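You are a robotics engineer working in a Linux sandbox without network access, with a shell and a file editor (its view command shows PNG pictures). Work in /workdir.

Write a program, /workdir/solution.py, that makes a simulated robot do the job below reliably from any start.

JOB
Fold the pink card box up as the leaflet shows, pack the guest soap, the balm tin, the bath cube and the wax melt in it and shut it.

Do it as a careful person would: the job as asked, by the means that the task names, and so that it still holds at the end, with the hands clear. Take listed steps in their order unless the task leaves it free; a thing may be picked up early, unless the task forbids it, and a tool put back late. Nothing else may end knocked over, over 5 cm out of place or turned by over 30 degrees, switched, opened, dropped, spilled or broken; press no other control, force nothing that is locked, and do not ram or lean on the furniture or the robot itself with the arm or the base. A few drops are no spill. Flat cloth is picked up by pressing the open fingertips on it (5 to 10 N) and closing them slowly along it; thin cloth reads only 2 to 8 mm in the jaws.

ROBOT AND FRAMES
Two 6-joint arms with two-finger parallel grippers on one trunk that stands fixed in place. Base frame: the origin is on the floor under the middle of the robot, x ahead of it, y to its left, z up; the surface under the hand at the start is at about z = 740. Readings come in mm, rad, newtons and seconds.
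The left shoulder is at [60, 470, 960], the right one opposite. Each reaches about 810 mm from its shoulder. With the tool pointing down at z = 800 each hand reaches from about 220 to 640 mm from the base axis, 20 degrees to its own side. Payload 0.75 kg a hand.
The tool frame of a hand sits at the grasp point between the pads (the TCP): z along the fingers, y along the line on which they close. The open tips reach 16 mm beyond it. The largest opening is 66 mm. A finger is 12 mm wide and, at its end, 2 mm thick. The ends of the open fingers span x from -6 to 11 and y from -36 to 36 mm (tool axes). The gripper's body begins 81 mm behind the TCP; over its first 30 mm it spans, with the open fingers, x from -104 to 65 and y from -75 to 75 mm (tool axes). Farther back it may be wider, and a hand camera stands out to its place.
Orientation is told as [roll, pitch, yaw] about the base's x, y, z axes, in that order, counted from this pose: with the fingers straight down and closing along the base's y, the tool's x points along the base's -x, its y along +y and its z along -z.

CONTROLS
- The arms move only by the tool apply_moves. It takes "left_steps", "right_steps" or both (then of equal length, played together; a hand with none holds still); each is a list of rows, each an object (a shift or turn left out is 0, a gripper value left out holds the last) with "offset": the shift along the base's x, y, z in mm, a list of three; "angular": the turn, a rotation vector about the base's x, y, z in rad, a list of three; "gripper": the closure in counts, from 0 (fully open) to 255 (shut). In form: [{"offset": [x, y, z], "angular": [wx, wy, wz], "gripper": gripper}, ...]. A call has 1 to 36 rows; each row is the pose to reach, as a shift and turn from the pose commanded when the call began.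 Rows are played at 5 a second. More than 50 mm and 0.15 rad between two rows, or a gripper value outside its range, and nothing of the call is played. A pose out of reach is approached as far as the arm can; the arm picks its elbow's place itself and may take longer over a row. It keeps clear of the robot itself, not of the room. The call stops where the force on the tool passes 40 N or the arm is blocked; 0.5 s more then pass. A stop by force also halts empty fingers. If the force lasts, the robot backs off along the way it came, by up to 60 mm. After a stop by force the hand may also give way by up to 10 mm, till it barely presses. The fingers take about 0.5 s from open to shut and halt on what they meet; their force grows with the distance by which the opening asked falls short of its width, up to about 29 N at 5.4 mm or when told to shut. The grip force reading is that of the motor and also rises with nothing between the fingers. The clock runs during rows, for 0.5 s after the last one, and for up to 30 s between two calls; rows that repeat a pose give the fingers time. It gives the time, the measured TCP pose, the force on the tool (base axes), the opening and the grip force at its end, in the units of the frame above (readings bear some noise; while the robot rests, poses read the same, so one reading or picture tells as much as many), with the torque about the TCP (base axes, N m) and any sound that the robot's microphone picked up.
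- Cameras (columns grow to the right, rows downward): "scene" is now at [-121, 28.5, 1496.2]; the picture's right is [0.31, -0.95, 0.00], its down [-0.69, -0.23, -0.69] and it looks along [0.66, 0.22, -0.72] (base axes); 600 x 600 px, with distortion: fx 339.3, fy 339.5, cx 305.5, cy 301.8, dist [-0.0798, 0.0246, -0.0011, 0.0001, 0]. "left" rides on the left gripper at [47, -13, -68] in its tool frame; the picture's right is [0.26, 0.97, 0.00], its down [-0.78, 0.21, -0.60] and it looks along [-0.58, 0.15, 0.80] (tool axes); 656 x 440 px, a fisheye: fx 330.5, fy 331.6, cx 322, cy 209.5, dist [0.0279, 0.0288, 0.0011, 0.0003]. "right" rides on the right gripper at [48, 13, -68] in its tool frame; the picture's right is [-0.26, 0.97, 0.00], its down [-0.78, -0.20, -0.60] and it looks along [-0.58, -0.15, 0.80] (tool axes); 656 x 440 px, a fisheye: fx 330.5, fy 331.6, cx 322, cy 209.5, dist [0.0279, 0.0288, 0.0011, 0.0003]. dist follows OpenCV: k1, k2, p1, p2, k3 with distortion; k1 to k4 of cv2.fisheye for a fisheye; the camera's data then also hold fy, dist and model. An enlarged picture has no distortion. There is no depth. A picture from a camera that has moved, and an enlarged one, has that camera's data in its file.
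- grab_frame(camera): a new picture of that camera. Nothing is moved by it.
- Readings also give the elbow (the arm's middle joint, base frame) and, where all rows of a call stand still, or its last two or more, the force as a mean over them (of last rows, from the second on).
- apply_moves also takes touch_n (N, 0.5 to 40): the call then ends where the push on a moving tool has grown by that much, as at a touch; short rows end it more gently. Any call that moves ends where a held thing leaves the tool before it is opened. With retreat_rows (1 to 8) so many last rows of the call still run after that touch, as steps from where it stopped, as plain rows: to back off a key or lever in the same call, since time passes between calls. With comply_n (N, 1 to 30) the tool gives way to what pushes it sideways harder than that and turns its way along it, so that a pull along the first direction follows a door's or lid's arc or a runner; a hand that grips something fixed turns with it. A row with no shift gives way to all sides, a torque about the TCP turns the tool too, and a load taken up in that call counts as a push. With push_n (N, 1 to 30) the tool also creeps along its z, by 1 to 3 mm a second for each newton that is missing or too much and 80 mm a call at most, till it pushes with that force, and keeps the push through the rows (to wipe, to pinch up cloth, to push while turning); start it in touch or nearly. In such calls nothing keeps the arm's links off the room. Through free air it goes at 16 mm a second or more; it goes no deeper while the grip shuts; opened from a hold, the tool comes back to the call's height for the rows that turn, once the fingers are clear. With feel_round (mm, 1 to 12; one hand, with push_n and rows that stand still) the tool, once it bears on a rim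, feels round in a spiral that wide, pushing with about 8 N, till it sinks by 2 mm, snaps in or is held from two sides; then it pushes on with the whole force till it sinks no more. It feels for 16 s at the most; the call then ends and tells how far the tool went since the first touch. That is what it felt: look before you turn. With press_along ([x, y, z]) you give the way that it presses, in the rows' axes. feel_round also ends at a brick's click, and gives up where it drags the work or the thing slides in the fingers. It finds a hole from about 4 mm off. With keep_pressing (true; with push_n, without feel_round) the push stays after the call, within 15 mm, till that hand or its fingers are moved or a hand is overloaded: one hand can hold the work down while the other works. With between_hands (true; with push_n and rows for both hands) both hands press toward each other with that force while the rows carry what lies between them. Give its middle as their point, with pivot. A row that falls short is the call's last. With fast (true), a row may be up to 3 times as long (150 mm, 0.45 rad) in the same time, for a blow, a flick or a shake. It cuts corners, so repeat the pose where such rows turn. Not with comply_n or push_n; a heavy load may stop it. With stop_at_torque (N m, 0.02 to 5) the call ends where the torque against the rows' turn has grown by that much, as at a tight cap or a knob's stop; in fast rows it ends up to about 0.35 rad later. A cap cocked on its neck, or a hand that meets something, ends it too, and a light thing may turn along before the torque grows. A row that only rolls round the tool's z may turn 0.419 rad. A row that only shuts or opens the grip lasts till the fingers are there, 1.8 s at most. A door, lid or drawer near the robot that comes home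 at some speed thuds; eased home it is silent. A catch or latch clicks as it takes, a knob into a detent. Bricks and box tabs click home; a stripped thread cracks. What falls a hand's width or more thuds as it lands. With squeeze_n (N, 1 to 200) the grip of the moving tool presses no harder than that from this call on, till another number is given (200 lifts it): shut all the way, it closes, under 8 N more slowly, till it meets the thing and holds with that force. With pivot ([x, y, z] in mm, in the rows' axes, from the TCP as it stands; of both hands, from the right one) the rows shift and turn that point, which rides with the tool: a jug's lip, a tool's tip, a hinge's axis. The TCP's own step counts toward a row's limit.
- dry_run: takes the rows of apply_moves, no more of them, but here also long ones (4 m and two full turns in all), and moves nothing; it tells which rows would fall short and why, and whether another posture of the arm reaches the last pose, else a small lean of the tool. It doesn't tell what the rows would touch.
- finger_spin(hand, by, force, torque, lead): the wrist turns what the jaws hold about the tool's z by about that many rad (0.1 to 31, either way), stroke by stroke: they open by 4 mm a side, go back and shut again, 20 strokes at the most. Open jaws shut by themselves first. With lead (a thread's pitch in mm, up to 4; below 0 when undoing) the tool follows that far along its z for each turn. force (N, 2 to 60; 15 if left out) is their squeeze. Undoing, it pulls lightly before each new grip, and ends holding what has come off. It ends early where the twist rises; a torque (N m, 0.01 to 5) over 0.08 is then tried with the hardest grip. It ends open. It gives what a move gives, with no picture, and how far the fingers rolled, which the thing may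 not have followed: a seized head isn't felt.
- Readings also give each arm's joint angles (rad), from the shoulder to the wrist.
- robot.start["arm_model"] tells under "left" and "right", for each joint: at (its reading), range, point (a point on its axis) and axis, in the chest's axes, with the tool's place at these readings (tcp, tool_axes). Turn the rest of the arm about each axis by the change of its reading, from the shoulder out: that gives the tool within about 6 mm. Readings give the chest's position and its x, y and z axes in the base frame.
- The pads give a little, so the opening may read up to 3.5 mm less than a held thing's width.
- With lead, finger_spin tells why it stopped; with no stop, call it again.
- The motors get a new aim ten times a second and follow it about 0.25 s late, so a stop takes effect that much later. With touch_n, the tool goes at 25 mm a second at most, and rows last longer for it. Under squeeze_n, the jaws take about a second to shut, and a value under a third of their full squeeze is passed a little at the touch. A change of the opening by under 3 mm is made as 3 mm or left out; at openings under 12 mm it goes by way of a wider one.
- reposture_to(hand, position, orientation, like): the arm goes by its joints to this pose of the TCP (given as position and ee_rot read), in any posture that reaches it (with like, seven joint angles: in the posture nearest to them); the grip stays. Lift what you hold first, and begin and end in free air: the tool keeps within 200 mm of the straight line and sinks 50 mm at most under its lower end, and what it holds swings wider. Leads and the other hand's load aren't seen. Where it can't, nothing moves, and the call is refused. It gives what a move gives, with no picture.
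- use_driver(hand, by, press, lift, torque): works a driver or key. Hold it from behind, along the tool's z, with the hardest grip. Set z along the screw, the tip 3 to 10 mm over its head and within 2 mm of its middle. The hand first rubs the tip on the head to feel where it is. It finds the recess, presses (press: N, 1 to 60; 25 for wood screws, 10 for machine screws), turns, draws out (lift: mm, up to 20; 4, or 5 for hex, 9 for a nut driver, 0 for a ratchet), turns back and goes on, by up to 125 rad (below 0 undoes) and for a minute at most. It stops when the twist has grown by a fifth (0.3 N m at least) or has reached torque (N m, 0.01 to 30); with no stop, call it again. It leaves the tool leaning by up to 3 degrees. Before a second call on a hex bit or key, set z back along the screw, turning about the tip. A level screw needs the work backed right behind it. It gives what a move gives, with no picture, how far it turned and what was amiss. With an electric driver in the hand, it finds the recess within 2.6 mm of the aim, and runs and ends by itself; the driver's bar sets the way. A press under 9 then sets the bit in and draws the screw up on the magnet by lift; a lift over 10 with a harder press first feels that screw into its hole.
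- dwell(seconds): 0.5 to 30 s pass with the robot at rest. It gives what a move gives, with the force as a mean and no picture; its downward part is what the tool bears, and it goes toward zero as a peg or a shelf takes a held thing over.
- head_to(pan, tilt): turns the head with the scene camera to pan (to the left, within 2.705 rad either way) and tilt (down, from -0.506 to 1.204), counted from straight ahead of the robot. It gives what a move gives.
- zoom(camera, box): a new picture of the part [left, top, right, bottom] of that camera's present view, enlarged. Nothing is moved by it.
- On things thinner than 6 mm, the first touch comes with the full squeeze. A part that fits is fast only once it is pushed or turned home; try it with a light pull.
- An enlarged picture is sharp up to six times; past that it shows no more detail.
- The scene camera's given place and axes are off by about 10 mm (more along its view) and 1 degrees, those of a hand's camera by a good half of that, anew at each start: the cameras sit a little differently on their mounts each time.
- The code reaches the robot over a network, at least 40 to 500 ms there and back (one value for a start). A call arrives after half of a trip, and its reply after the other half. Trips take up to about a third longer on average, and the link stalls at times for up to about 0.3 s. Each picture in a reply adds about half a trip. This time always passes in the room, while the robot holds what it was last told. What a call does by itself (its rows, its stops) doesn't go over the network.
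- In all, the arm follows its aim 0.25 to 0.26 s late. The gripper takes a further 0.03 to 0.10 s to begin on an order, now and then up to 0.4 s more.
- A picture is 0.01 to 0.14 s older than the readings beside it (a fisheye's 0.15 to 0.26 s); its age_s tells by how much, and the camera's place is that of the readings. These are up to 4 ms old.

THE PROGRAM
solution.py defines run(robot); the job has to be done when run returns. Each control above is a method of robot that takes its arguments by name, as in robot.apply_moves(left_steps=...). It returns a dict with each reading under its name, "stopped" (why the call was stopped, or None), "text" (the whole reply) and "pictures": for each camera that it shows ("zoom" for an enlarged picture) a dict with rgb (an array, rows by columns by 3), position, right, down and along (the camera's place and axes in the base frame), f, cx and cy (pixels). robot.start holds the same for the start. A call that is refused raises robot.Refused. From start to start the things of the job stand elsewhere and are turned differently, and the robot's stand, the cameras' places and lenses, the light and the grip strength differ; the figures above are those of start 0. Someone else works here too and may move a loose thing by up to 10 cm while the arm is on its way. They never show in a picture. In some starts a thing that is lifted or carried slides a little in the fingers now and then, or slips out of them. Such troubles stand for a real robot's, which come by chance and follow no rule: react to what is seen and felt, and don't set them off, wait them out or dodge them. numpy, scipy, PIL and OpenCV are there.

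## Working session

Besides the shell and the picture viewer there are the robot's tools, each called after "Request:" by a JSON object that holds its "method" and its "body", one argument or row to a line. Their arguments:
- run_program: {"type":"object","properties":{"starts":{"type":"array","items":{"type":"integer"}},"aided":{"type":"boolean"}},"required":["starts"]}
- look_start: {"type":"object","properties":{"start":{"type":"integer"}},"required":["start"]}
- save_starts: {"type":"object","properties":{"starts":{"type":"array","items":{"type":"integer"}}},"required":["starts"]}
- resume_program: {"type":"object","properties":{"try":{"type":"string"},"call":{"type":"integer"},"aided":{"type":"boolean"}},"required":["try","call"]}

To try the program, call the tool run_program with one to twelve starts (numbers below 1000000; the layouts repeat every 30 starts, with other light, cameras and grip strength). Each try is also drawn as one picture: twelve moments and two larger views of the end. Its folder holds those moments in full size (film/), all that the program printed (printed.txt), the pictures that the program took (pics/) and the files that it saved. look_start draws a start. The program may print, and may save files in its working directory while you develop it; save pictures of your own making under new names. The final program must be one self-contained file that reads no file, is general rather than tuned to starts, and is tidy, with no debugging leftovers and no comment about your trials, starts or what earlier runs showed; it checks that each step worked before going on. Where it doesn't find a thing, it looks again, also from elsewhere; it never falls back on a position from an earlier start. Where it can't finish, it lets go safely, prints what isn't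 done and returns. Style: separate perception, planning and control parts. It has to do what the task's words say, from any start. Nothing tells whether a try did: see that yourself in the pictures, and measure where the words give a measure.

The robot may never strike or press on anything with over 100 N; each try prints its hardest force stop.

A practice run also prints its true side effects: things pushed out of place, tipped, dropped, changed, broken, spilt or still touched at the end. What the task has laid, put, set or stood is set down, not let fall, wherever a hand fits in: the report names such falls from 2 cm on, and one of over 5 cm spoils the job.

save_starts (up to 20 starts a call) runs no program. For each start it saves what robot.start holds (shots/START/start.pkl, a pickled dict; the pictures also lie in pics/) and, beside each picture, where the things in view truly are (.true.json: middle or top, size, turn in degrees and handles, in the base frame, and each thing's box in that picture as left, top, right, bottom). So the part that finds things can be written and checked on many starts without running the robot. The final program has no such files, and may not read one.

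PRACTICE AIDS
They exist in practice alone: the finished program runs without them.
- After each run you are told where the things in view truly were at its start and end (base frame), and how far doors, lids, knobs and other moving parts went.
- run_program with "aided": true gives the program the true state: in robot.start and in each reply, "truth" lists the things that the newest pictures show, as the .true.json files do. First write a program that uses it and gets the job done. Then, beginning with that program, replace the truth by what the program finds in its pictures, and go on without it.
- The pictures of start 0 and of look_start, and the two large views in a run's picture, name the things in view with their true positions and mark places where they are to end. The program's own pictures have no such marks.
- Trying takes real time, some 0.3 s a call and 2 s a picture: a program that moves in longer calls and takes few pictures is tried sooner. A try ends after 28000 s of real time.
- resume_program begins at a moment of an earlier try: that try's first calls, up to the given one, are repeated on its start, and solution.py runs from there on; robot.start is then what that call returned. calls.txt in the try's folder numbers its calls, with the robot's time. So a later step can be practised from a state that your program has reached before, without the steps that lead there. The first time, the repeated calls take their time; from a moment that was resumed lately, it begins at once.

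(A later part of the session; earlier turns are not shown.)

```bash
cd /workdir; cat plan.py
```

```text
from carton import *
'## Planning: the shape of the hand, and poses on the carton'
PAD_MIDDLE=2.
'# The edge and the top of the plate that the arms stand on.'
PLATE_X,PLATE_Z=176.,843.
BODY=np.vstack([box_points(*spans) for spans in (((-22,20),(-77,77),(-102,-77)),((-43,12),(-22,22),(-150,-90)),((-120,-62),(-25,25),(-145,-98)),((38,65),(-15,15),(-97,-60)),((-43,25),(-36,36),(-215,-145)))])
def finger_shape(heights,count):
    """Points on the pad and the back of a finger, which tapers over its last 66 mm."""
    taper=np.minimum(heights/66,1)
    return np.array([(x,y,TIP-height) for height,t in zip(heights,taper) for x in np.linspace(-5-25*t,7+20*t,count) for y in (6.5*t,2+25*t)])
FINGER=finger_shape(np.linspace(0,89,12),3)
FINE_FINGER=finger_shape(np.linspace(0,59.4,41),9)
def finger_points(pose,finger,shape=FINE_FINGER): return (shape+[0,pose[2]/2,0])*[1,finger,1]@pose[1].T+pose[0]
def hand_points(pose,without_tips=0):
    shape=FINGER[FINGER[:,2]<=TIP-without_tips]
    return np.vstack([finger_points(pose,1,shape),finger_points(pose,-1,shape),BODY@pose[1].T+pose[0]])
def off_plate(points): return np.maximum(points[...,0]-PLATE_X,points[...,2]-PLATE_Z)
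def leaning(lean,azimuth,yaw):
    """Tool axes with the wrist leaning toward the azimuth."""
    return spin(lean,(-sin(azimuth),cos(azimuth),0))@spin(yaw)@DOWNWARD
PARKED={'left':(np.array([320,430,950.]),leaning(10,90,0)),'right':(np.array([330,-450,930.]),leaning(15,-90,0))}
def fingertip_at(point,R,opening=0,finger=0): return point-R@[PAD_MIDDLE,finger*opening/2,TIP],R,opening
def touching(point,R):
    """The shut fingertips rest on a level surface at this point."""
    lowest=min(R[2]@[x-PAD_MIDDLE,y,0] for x in (-6,10) for y in (-2,2))
    return fingertip_at(point-lowest*UP,R)
def carried(pose,old,new):
    """The pose that goes along with a carton that is moved."""
    R=new.axes@old.axes.T
    return new.centre+R@(pose[0]-old.centre),R@pose[1],pose[2]
def gap(carton,name,points,beyond=0):
    """How far the points stay off the panel's outer face."""
    local=carton.local(name,points); outline=np.array(PANELS[name][3])
    over=((local[:,:2]>=outline.min(0)-beyond)&(local[:,:2]<=outline.max(0)+beyond)).all(1)
    return -HALF_CARD-local[over,2].max() if over.any() else np.inf
def pushing(carton,name,place,R,opening=0,finger=0,off=0):
    """A finger (both, if 0) bears on the panel's outer face."""
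    pose=fingertip_at(carton.at(name,place),R,opening,finger)
    points=np.vstack([finger_points(pose,each) for each in ([finger] if finger else [-1,1])])
    return shifted(pose,(gap(carton,name,points)-off)*carton.normal(name))
def pinching(carton,name,place,pointing,flip):
    """The jaws lie on both faces of a panel and point as nearly as they can in the given way."""
    normal=carton.normal(name)
    return fingertip_at(carton.at(name,place),tool(pointing-normal*(pointing@normal),flip*normal))
def from_front(carton,slope,lean,flip):
    """Tool axes that point back and down, closing in the plane of the lid's swing."""
    return tool(carton.axes@[tan(lean),-cos(slope),-sin(slope)],flip*carton.axes@[0,-sin(slope),cos(slope)])
def viewing(target,yaw,dip,bank):
    """The hand's camera looks at the target."""
    R=spin(yaw)@turn(np.radians([bank,dip,0]))@DOWNWARD
    return target-R@([47,0,-68]+235*unit([-0.45,0,0.89])),R,OPEN
def gripping(foot,height,yaw,lean,flip,opening):
    """On a treat that stands on this point, with the wrist leaning toward the yaw and the jaws closing across it."""
    along=spin(yaw)[:,0]
    return fingertip_at(foot+(0.3*height+7*sin(lean))*UP,tool(-tan(lean)*along-UP,flip*cross(along,UP)),opening)
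'## Planning: the strokes that bend the creases'
'# Card springs back, so each crease is bent well past the angle at which it is to rest.'
class Fork:
    """The jaws slide over the lifted edge of a panel, take it by its faces and turn it."""
    WIDTHS={'far side':51.2,'near side':51.2,'flap':41.9,'inner wall':48.8}
    def __init__(s,name,along,start,lean,flip):
        s.name,s.along,s.start,s.lean,s.flip=name,along,start,lean,flip; s.depth=32
    def bent(s,carton,angle):
        if s.name=='inner wall': return carton.bent_to(FRONT,angle*np.array([0.3,0.35,0.35]))
        return carton.bent({s.name:angle})
    def axes(s,carton):
        """Out from the crease, along it and across the card."""
        x,y=PANELS[s.name][2]
        return np.array([[x,y,0],[-y,x,0],UP])@carton.frame(s.name)[0].T
    def edge(s,carton): return carton.at(s.name,on_panel(s.name,s.WIDTHS[s.name],s.along))
    def pose(s,carton,opening=0,across=0):
        out,along,normal=s.axes(carton); R=tool(-cos(s.lean)*out-sin(s.lean)*along,s.flip*normal)
        return fingertip_at(s.edge(carton)-s.depth*out+across*normal+UP,R,opening)
    def measure_depth(s,carton,pose):
        """The card may have slid away from the closing jaws."""
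        s.depth=np.clip(s.depth+(s.pose(carton)[0]-pose[0])@s.axes(carton)[0],15,36)
    def arc(s,carton,first,last,step=12): return [s.pose(s.bent(carton,angle)) for angle in sweep(first,last,step)]
    def approach(s,carton):
        """With open jaws, till the lower finger lies under the edge."""
        bent=s.bent(carton.tilted(0),s.start); slope=s.axes(bent)[0]
        pose=shifted(s.pose(bent,OPEN,OPEN/2-2),s.edge(carton)-s.edge(bent)-UP)
        lowest=min(finger_points(pose,finger)[:,2].min() for finger in (1,-1))
        pose=shifted(pose,max(0,TABLE+1.5-lowest)/slope[2]*slope); out=(s.depth*cos(s.start)+10)*unit(slope*[1,1,0])
        return [shifted(pose,out+40*UP),shifted(pose,out),pose]
'# Keys: the three creases of the front, and loads back and down.'
FRONT_CREASING=[(16,18,18,0,0),(50,14,14,3,-3),(16,40,14,11,4),(12,70,14,11,4),(0,98,14,12,12),(0,98,14,12,12),(58,45,4,3,-2),(58,45,4,3,-2),(28,48,4,0,0)]
def scoop_stroke(carton,slant):
    """A pad lifts the flap's edge, by friction while it lies flat and from below once it stands off the table.

    The first pose lies beside the edge."""
    edge=[*on_panel('flap',41.9,-30)[:2],-HALF_CARD]; inward=carton.axes[:,1]
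    height=carton.at('flap',edge)[2]-TABLE; back,lid,flap=carton.angles_of(BACK) if height>=7 else (0,0,0)
    tilts,depth,push,down=((5,5),0,12,4*UP) if height<7 else ((slant,30),min(12,height-1),8,0*UP)
    def pose(rise):
        lifted=carton.bent_to(BACK,(back+(12-back)*np.tanh(rise/16),lid+rise,flap)); tilt=np.interp(rise,[0,16],tilts)
        R=tool(sin(tilt)*inward-cos(tilt)*UP,inward)
        return fingertip_at(lifted.at('flap',edge)+depth*R[:,2],R,OPEN,-1)
    rises=(60-lid)*np.linspace(0,1,11)**1.4; beside=shifted(pose(0),-(9+depth*tilts[0]/30)*inward)
    loads=np.outer(np.interp(rises,[0,20],[push,12]),inward)
    return [beside,*map(pose,rises)],[-down,loads[0]-down,*loads[1:]]
def side_stroke(carton,name,lean,swing,roll):
    """The shut fingertips press a raised side over onto the base."""
    R=leaning(lean,carton.yaw+swing,carton.yaw+roll); angles=sweep(min(carton.angles[name],95),159)
    def pose(angle,off=0): return pushing(carton.bent({name:angle}),name,[PANELS[name][2][0]*np.interp(angle,[50,100],[144,136.5]),25,0],R,off=off)
    loads=[np.interp(angle,[angles[0],100,135,150],[0,8,10,21])*carton.bent({name:angle}).normal(name) for angle in angles]
    return [pose(angles[0],10)]+[pose(angle) for angle in angles],loads
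def ear_stroke(carton,name,last,out,pointing,flip):
    """The jaws take an ear from above and swing it round.

    A front ear is got over the slot by leaning its side out, a back ear over the lid's corner by a pull upward.
    Keys: ear, side, rise of the hand and load upward."""
    side=PANELS[name][0]; place=[PANELS[side][2][0]*131.5,PANELS[name][2][1]*(78.2+out),0]
    first,upright=carton.angles[name],min(carton.angles[side],89); leant=min(upright-4,80)
    keys=[(first,upright,0,0)]
    if 'front' in name: keys+=[(max(first,55),leant,2,0),(110,leant,2,0)]
    elif first<20: keys+=[(first+5,upright,4,7),(25,upright,4,7),(50,upright,2,0)]
    keys+=[(last,upright,2,0),(last,upright,2,0),(last-50,upright,2,0)]; states=keys[:1]+through(keys,13)
    path=[shifted(pinching(carton.bent_to((name,side),state),name,place,pointing,flip),state[2]*UP) for state in states]
    return path,[state[3]*UP for state in states]
def stand_stroke(carton,lean,flip):
    """The shut fingertips get under the front wall's upper edge and stand the wall up against the ears."""
    R=from_front(carton,52,lean,flip); angles=sweep(max(carton.angles['front wall'],16),90,10)
    def pose(angle):
        out=51-np.interp(angle,[18,60],[9,15])*cos(73-angle)
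        return pushing(carton.bent({'front wall':angle}),'front wall',on_panel('front wall',out,-20),R)
    path=[pose(angle) for angle in angles]
    return [shifted(path[0],14*carton.axes[:,1]),*path],[0*UP]+[np.interp(angle,[angles[0],50,90],[0,-9,-13])*carton.axes[:,1] for angle in angles]
def roll_stroke(carton,lean,flip):
    """The fingers stand the front wall up, curl the rest over the ears and close on the double wall.

    Before the curl the inner finger eases off, so that ears that it has dragged inward spring back.
    A front that is curled already is stood up by the outer finger from the start.
    Keys: the three creases, tilt of the hand, slack of the outer finger, loads back and down, and the inner finger's place."""
    now=carton.angles_of(FRONT)
    keys=np.array([(*now,42,60,0,0,26),(58,70,8,44,25,6,3,26),(72,76,9,48,0,9,4,28),(88,74,9,46,0,12,2,31),(89,56,6,52,0,12,0,38),(89,85,14,24,0,8,8,38),(89,92,25,8,1,4,10,40),(89,95,45,-4,1,1,10,41),(89,95,60,-8,1,0,9,41),(90,75,105,-8,-6,-3,3,40)])
    keys[1:-1,:3]=np.maximum(keys[1:-1,:3],np.minimum(now,(90,95,60)))
    if now[2]>35: keys[1:-1,4]=0
    def pose(state,off=0):
        bent=carton.bent_to(FRONT,state); tilt,slack=state[3:5]; R=from_front(carton,90-tilt,lean,-flip); closing=-flip*R[:,1]
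        wide=pushing(bent,'inner wall',on_panel('inner wall',state[7]),R,OPEN,-flip,off)
        spare=gap(bent,'front wall',finger_points(wide,flip),np.interp(tilt,[-8,5],[4,150]))-slack
        too_low=(TABLE+9-finger_points(wide,flip)[:,2].min())/max(0.3,closing[2])
        spare=np.clip(max(spare/max(0.3,closing@bent.normal('front wall')),too_low),0,OPEN)
        return shifted(wide,closing*spare/2,OPEN-spare)
    states=[a+(b-a)*t for a,b in zip(keys,keys[1:]) for t in shares(2)]
    return [pose(keys[0],10)]+[pose(state) for state in states],[carton.axes@[0,-state[5],-state[6]] for state in states]
def rocking(carton,grip):
    """A grip on the double wall, with the wrist leaning out and then in."""
    along,ahead=carton.axes.T[:2]; closing,pointing=grip[1].T[1:]
    upright=tool(pointing-ahead*(pointing@ahead),np.sign(closing@ahead)*ahead)
    return [fingertip_at(grip[0]+grip[1]@[PAD_MIDDLE,0,TIP],spin(tilt,along)@upright) for tilt in (-6,6)]
def pull_stroke(carton,with_flap,slack,lean,flip):
    """The jaws take the flap and crease the lid and the back wall by a pull; then they may fold the flap.

    Keys: back wall, lid, flap, and loads ahead and up."""
    back,lid,flap=carton.angles_of(BACK); fork=Fork('flap',0,0,lean,flip)
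    keys=[(back,max(lid,45-back-flap),flap,0,0),(18,52,slack,2,6),(45,40,slack,1,8),(72,24,slack,1,9)]
    keys+=[(30,68,slack,1,-4),(22,16,105,0,0),(36,30,58,0,0)] if with_flap else [(32,28,slack,0,0)]
    start=carton.bent_to(BACK,keys[0]); states=through(keys,12)
    ready=shifted(fork.pose(start,OPEN,OPEN/2-5),fork.edge(carton)-fork.edge(start))
    return [ready]+[fork.pose(carton.bent_to(BACK,state)) for state in [keys[0]]+states],[carton.axes@[0,*state[3:]] for state in states]
def wing_stroke(carton,name,whole,lean,flip):
    """The jaws take a wing by its end and turn it; then they may lay the lid on the table and press the wing over.

    Keys: the lid's rise (%), wing, roll and lean of the hand, opening, and loads inward and down."""
    sign=PANELS[name][2][0]; place=[sign*122,-244.6,0]; back,lid,now=carton.angles_of([*BACK[:2],name])
    lift=max(0,54-back-lid) if back+lid>30 else 0; lid+=lift
    def pose(state):
        rise,angle,roll,slant,opening=state[:5]
        bent=carton.bent({'back wall':back*max(0,0.013*rise-0.3),'lid':lid*rise/100,name:angle}); axes=bent.bent({name:roll}).frame(name)[0]
        R=tool(axes@[-sign*sin(slant),cos(slant),0],flip*axes[:,2])
        return pushing(bent,name,place,R,opening,-flip) if opening else fingertip_at(bent.at(name,place),R)
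    keys=[(100,now,now,lean,0,0,0),(100,95,95,lean,0,0,0)]
    if whole: keys+=[(0,105,105,100,0,0,4),(0,120,120,103,0,1,6),(0,125,112,103,12,4,10),(0,135,102,100,24,4,13),(0,148,95,97,30,3,15),(0,162,92,95,30,3,20),(0,125,90,95,30,0,0),(0,92,90,95,34,0,0)]
    else: keys+=[(100,115,115,lean,0,0,0),(100,62,62,lean,0,0,0)]
    states=through(keys,14); lifted=carton.bent({'lid':lid})
    ready=shifted(pose(keys[0]),carton.at(name,place)-lifted.at(name,place)+min(13,2*lift)*lifted.normal(name),44)
    return [ready]+[pose(state) for state in [keys[0]]+states],[carton.axes@[-sign*state[5],0,-state[6]] for state in states]
def swing_stroke(carton,lean,roll):
    """The shut fingertips push low on the lid till it hangs over the box.

    Keys: back wall, lid, slope of the hand, and loads ahead and up."""
    keys=[(*carton.angles_of(BACK[:2]),20,0,0),(45,38,22,4,1),(77,42,26,5,-1),(89,47,30,6,-3),(89,63,35,4,-5)]
    def pose(state,off=0):
        level,down=cos(state[2]),sin(state[2])
        R=tool(carton.axes@[sin(lean)*level,cos(lean)*level,-down],carton.axes@[0,down,level])@spin(roll)
        return pushing(carton.bent_to(BACK[:2],state),'lid',on_panel('lid',72,-45*np.radians(lean)),R,off=off)
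    states=through(keys,8)
    return [pose(keys[0],6)]+[pose(state) for state in states],[carton.axes@[0,*state[3:]] for state in states]
def tuck_stroke(carton,lean,flip):
    """One finger folds the flap in and then meets the front wall, while the other presses the lid down flush.

    The first finger only keeps its hold on the flap if the wrist is steady and the other finger stays off the lid.
    Keys: back wall, lid, flap or slope of the hand, and loads back and down."""
    folds=[(*carton.angles_of(BACK),0,2),(88,66,66,3,2),(88,66,88,6,2),(88,66,106,8,2),(88,74,106,7,3),(88,80,104,7,4)]
    folds=folds[:1]+through(folds,6); presses=through([(88,80,52,4,4),(88,81,75,0,5),(88,84,90,0,5),(88,92,92,0,8)],4)
    def folding(state): return pushing(carton.bent_to(BACK,state),'flap',on_panel('flap',np.interp(state[2],[66,100],[32,30])),from_front(carton,52,lean,flip),38,-flip)
    def pressing(state): return pushing(carton.bent_to(BACK[:2],state),'lid',on_panel('lid',120),from_front(carton,state[2],lean,flip),38,flip)
    return [*map(folding,folds),*map(pressing,presses)],[carton.axes@[0,-back,-down] for *_,back,down in folds+presses]
'## Planning: the choice of stations, postures and routes'
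FLIPS=(1,-1)
ROLLS=(0,90,180,270)
LIFTS=(0,30,60,100,150)
SLOTS={'guest soap':(-40,-37),'balm tin':(40,-34),'bath cube':(40,29),'wax melt':(-40,32)}
def front_station(room):
    """Where the left hand reaches the sides and the front, between the robot, the tray and the leaflet."""
    yaw=35 if room.edge>275 else 30; ahead,left,_=Carton((0,0),yaw).surface().max(0)
    return Carton((min(max(room.edge+100,375),room.leaflet-ahead-4),min(-40,room.tray_right-left-9)),yaw)
def back_station(room):
    """Where the right hand reaches the back wall, the wings and the flap."""
    return Carton((410,min(0,room.tray_right-150)),-22)
class Planner:
    """Chooses among the ways to hold the hand the one that keeps best clear."""
    def __init__(s,arms): s.arms=arms; s.obstacles=np.zeros((0,3)); s.latest={}; s.refused=Counter()
    def margin(s,hand,poses,tree,floor,weight):
        """The least room on the way; the robot checks its own body against the command, which lies lower under a weight."""
        arm=s.arms[hand]; postures=[arm.joints_for(pose) for pose in poses]
        if np.abs(np.diff(postures,axis=0)).max()>2: return -100
        worst=min(30,150*min(map(arm.chain.room,postures)))
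        for pose,q in zip(poses,postures):
            if worst<=floor: break
            points=hand_points(pose,without_tips=20); nearest=tree.query(points,distance_upper_bound=40)[0].min()
            position,R=arm.chain.command(q,-weight*UP); plate=min(off_plate(points).min(),off_plate(BODY@R.T+position).min()+3)
            worst=min(worst,2*plate,2.5*(points[-len(BODY):,2].min()-TABLE-3),1.5*(nearest-4))
        return worst
    def best(s,hand,options,poses_for,cost,avoid=(),weight=0):
        """The option whose poses keep farthest from joint limits and obstacles, less its cost."""
        tree=cKDTree(np.vstack([s.obstacles,hand_points(s.arms[OTHER[hand]].goal()),*avoid])); top,chosen=-np.inf,None
        for price,option in sorted((cost(*option)+12*s.refused[hand,option],option) for option in options):
            floor=max(top+price,-3)
            if floor>=30: break
            margin=s.margin(hand,poses_for(*option),tree,floor,weight)
            if margin>floor: top,chosen=margin-price,option
        if chosen is None: raise Setback(f'the {hand} hand has no room')
        log('  plan',hand,chosen,'margin %.0f'%(top+cost(*chosen)))
        s.latest[hand]=chosen
        return chosen
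    def shun_latest(s): s.refused.update(s.latest.items())
    def route(s,hand,end,carton,other_pose):
        """How far to rise before a free move and to come down after it, so that the hand keeps clear."""
        arm=s.arms[hand]; start=arm.goal(); tree=cKDTree(np.vstack([s.obstacles,hand_points(other_pose)])); top,chosen=-np.inf,None
        for lifts in sorted(product(LIFTS,LIFTS),key=sum):
            first,last=(arm.joints_for(shifted(pose,lift*UP)) for pose,lift in zip((start,end),lifts))
            if any(lift and arm.chain.room(q)<0.05 for lift,q in zip(lifts,(first,last))): continue
            postures=np.linspace(first,last,int(np.abs(last-first).max()/0.15)+8)
            points=np.stack([hand_points((*arm.true_pose(q),max(start[2],end[2])))[::2] for q in postures])
            nearest=np.min([carton.distance(points),tree.query(points,distance_upper_bound=40)[0],points[...,2]-TABLE,off_plate(points)+15],0)
            from_ends=np.minimum(*(np.linalg.norm(points-points[i],axis=2) for i in (0,-1)))
            score=(nearest-np.minimum(22,8+0.25*from_ends)).min()
            if score>top: top,chosen=score,lifts
            if top>0: break
        if top<-4: log('  !! route',hand,chosen,round(top))
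        return chosen
    def tour(s,hand,blank):
        """Poses from which the hand's camera sees the blank, in postures that differ as much as they can."""
        arm=s.arms[hand]; tree=cKDTree(s.obstacles); middle=15 if hand=='left' else -135; poses=[]
        for yaw,dip,bank,x,y in product(range(-180,180,30),(-10,10,30),(-30,0,30),(-60,40),(-60,60)):
            pose=viewing(blank.at('base',[x,middle+y,0]),yaw,dip,bank); points=hand_points(pose)
            if arm.room_at(pose)>0.2 and points[:,0].min()>PLATE_X-20 and points[:,2].min()>TABLE+70 and tree.query(points,distance_upper_bound=70)[0].min()>60: poses.append(pose)
        postures=np.array([arm.joints_for(pose) for pose in poses]); chosen=[postures[:,5].argmax()]
        for _ in range(9): chosen.append(np.linalg.norm(postures[:,None]-postures[chosen],axis=2).min(1).argmax())
        return [poses[i] for i in sorted(chosen[:6],key=lambda i:postures[i,5])+chosen[6:]]
    def overlook(s,place,carton):
        """A pose from which the left hand's camera sees the table round this place."""
        def pose(yaw,dip): return viewing(place+40*UP,yaw,dip,0)
        return pose(*s.best('left',product(range(-90,91,30),(10,25)),lambda *option:[pose(*option)]*2,lambda yaw,dip:-0.1*dip,[carton.surface()]))
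    def press(s,hand,spots,weight,avoid=(),headroom=70,then=lambda pose:[]):
        """A pose for the shut fingertips on one of the spots, the first ones preferred."""
        outward=90 if hand=='left' else -90
        def pose(i,lean,swing,roll): return touching(spots[i]+HALF_CARD*UP,leaning(lean,outward+swing,outward+swing+roll))
        options=[option for option in product(range(len(spots)),(0,20,30,38,46),(-60,-30,0,30,60),ROLLS) if option[1] or not option[2]]
        return pose(*s.best(hand,options,lambda *option:[pose(*option),shifted(pose(*option),headroom*UP),*then(pose(*option))],lambda i,lean,*_:2*i+0.09*lean,avoid,weight))
    def slide(s,blank,goal,edge):
        """How far toward the goal the blank can be dragged at once, and where the fingertips press for it."""
        ahead=[(60,160),(0,110),(70,110),(50,45)] if sum(blank.angles_of(FRONT))<15 else [(0,45),(0,20),(40,20)]
        behind=[(0,-305),(60,-270),(70,-200)] if blank.angles['lid']<6 else [(30,-118),(0,-118)]
        def pose(hand,places,stops):
            spots=[spot for spot in blank.at('base',[(*place,0) for place in places]) if spot[0]>edge+15]
            return s.press(hand,spots,13,[blank.raised_parts()],then=lambda pose:[carried(pose,blank,stop) for stop in stops])
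        for share in (1,0.6,0.3):
            stops=[blank.toward(goal,t*share*48/max(40,abs(wrap(goal.yaw-blank.yaw)))) for t in shares(5)]
            with suppress(Setback): return stops[-1],{hand:pose(hand,places,stops) for hand,places in zip(HANDS,(ahead,behind))}
        raise Setback('the hands have no room to drag the blank')
    def fork(s,hand,carton,name,alongs,starts,last,later=()):
        """A grip on the lifted edge that can turn the panel to its last angle and follow it into the later states."""
        def poses(*option):
            fork=Fork(name,*option)
            return fork.approach(carton)+fork.arc(carton.tilted(0),fork.start,last,25)+[fork.pose(state) for state in later]
        return Fork(name,*s.best(hand,product(alongs,starts,range(-35,36,7),FLIPS),poses,lambda along,start,lean,flip:0.14*abs(lean)+0.35*start))
    def stroke(s,hand,make,options,cost,entry=lambda pose:[]):
        """The best of the strokes that make gives for these options."""
        def poses(*option):
            path=make(*option)[0]
            return entry(path[0])+path[::2]
        return make(*s.best(hand,options,poses,cost))
    def scoop(s,carton):
        return s.stroke('right',partial(scoop_stroke,carton),product((30,20,12,5)),lambda slant:-0.4*slant)
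    def side(s,carton,name):
        return s.stroke('left',partial(side_stroke,carton,name),product((10,20),(90,60,30),range(0,360,30)),lambda lean,swing,roll:0.17*lean-0.05*swing)
    def ear(s,hand,carton,name,last):
        away=unit((carton.at(name,on_panel(name,0))-s.arms[hand].chain.shoulder)*[1,1,0])
        def make(out,lean,swing,flip): return ear_stroke(carton,name,last,out,tan(lean)*spin(swing)@away-UP,flip)
        options=product((45,34,25),(0,10,20,30),range(-160,161,40),FLIPS)
        return s.stroke(hand,make,options,lambda out,lean,swing,flip:0.26*lean+0.02*abs(swing)-0.5*(out-45),lambda pose:[backed(pose,45,30),opened(pose,30)])
    def stand(s,carton):
        return s.stroke('left',partial(stand_stroke,carton),product((-20,-10,0,10,20),FLIPS),lambda lean,flip:0.35*abs(lean),lambda pose:[backed(pose,35)])
    def roll(s,carton):
        return s.stroke('left',partial(roll_stroke,carton),product((-20,-10,0,10,20),FLIPS),lambda lean,flip:0.35*abs(lean),lambda pose:[shifted(pose,70*UP)])
    def wall_grip(s,carton,goal):
        """A pinch on the locked front wall that can take the box to the goal."""
        def pose(lean,flip): return pinching(carton,'front wall',[0,103.5,3.5],carton.axes@[tan(lean),0,-1],flip)
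        return pose(*s.best('left',product((0,-15,15),FLIPS),lambda *option:[pose(*option),carried(pose(*option),carton,goal)],lambda lean,flip:0.17*abs(lean)))
    def pull(s,carton,with_flap):
        options=product((0,10,20,30),(-30,-15,0,15,30),FLIPS)
        return s.stroke('right',partial(pull_stroke,carton,with_flap),options,lambda slack,lean,flip:0.17*abs(lean)+0.2*abs(slack-carton.angles['flap']))
    def wing(s,carton,name,whole):
        leans=(18,25,35) if sum(carton.angles_of(BACK[:2]))>30 else (60,80,100)
        return s.stroke('right',partial(wing_stroke,carton,name,whole),product(leans,FLIPS),lambda lean,flip:-0.1*lean,lambda pose:[backed(pose,45)])
    def swing(s,carton):
        def cost(lean,roll): return 0.17*abs(lean)-3*min(12,carton.distance(hand_points(swing_stroke(carton,lean,roll)[0][0],30)).min())
        return s.stroke('right',partial(swing_stroke,carton),product((-45,-30,-15),(240,270,300)),cost)
    def tuck(s,carton):
        """A pose that holds the front wall down, and the lean and flip with which the same hand then tucks the flap in."""
        def holding(*way): return touching(carton.at('base',[0,78,53]),from_front(carton,42,*way))
        hanging=carton.bent_to(BACK,(88,55,50))
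        way=s.best('left',product((-15,0,15),FLIPS),lambda *way:[holding(*way)]+tuck_stroke(hanging,*way)[0][::2],lambda lean,flip:0.17*abs(lean))
        return holding(*way),way
    def transfer(s,carton,name,treats):
        """The poses at which a treat is picked up and put down in its slot."""
        *sides,height=TREATS[name]; foot,yaw=treats[name]; slot=carton.at('base',[*SLOTS[name],HALF_CARD])
        others=[place+box_points(*[(-side/2,side/2) for side in TREATS[other][:2]],(0,TREATS[other][2]),6)@spin(angle).T for other,(place,angle) in treats.items() if other!=name]
        tree=cKDTree(np.vstack([carton.surface(),*others]))
        def poses(turned,facing,lean,flip):
            width=sides[0 if turned%180==90 else 1]
            return gripping(foot,height,yaw+turned,lean,flip,min(OPEN,width+22)),gripping(slot,height,carton.yaw+facing,lean,flip,width+10)
        def cost(turned,facing,lean,flip):
            pick,put=poses(turned,facing,lean,flip); tips=np.vstack([finger_points(pose,finger) for pose in (pick,put) for finger in FLIPS])
            return 0.4*lean+put[2]/2-4*min(6,tree.query(tips)[0].min())
        turns=[turned for turned in range(0,360,30 if name=='balm tin' else 90) if turned%180!=90 or sides[0]<52]
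        options=product(turns,(90,180),(0,10,20),FLIPS)
        return poses(*s.best('left',options,lambda *option:[shifted(pose,rise*UP) for pose in poses(*option) for rise in (0,70)],cost,[tree.data]))
```

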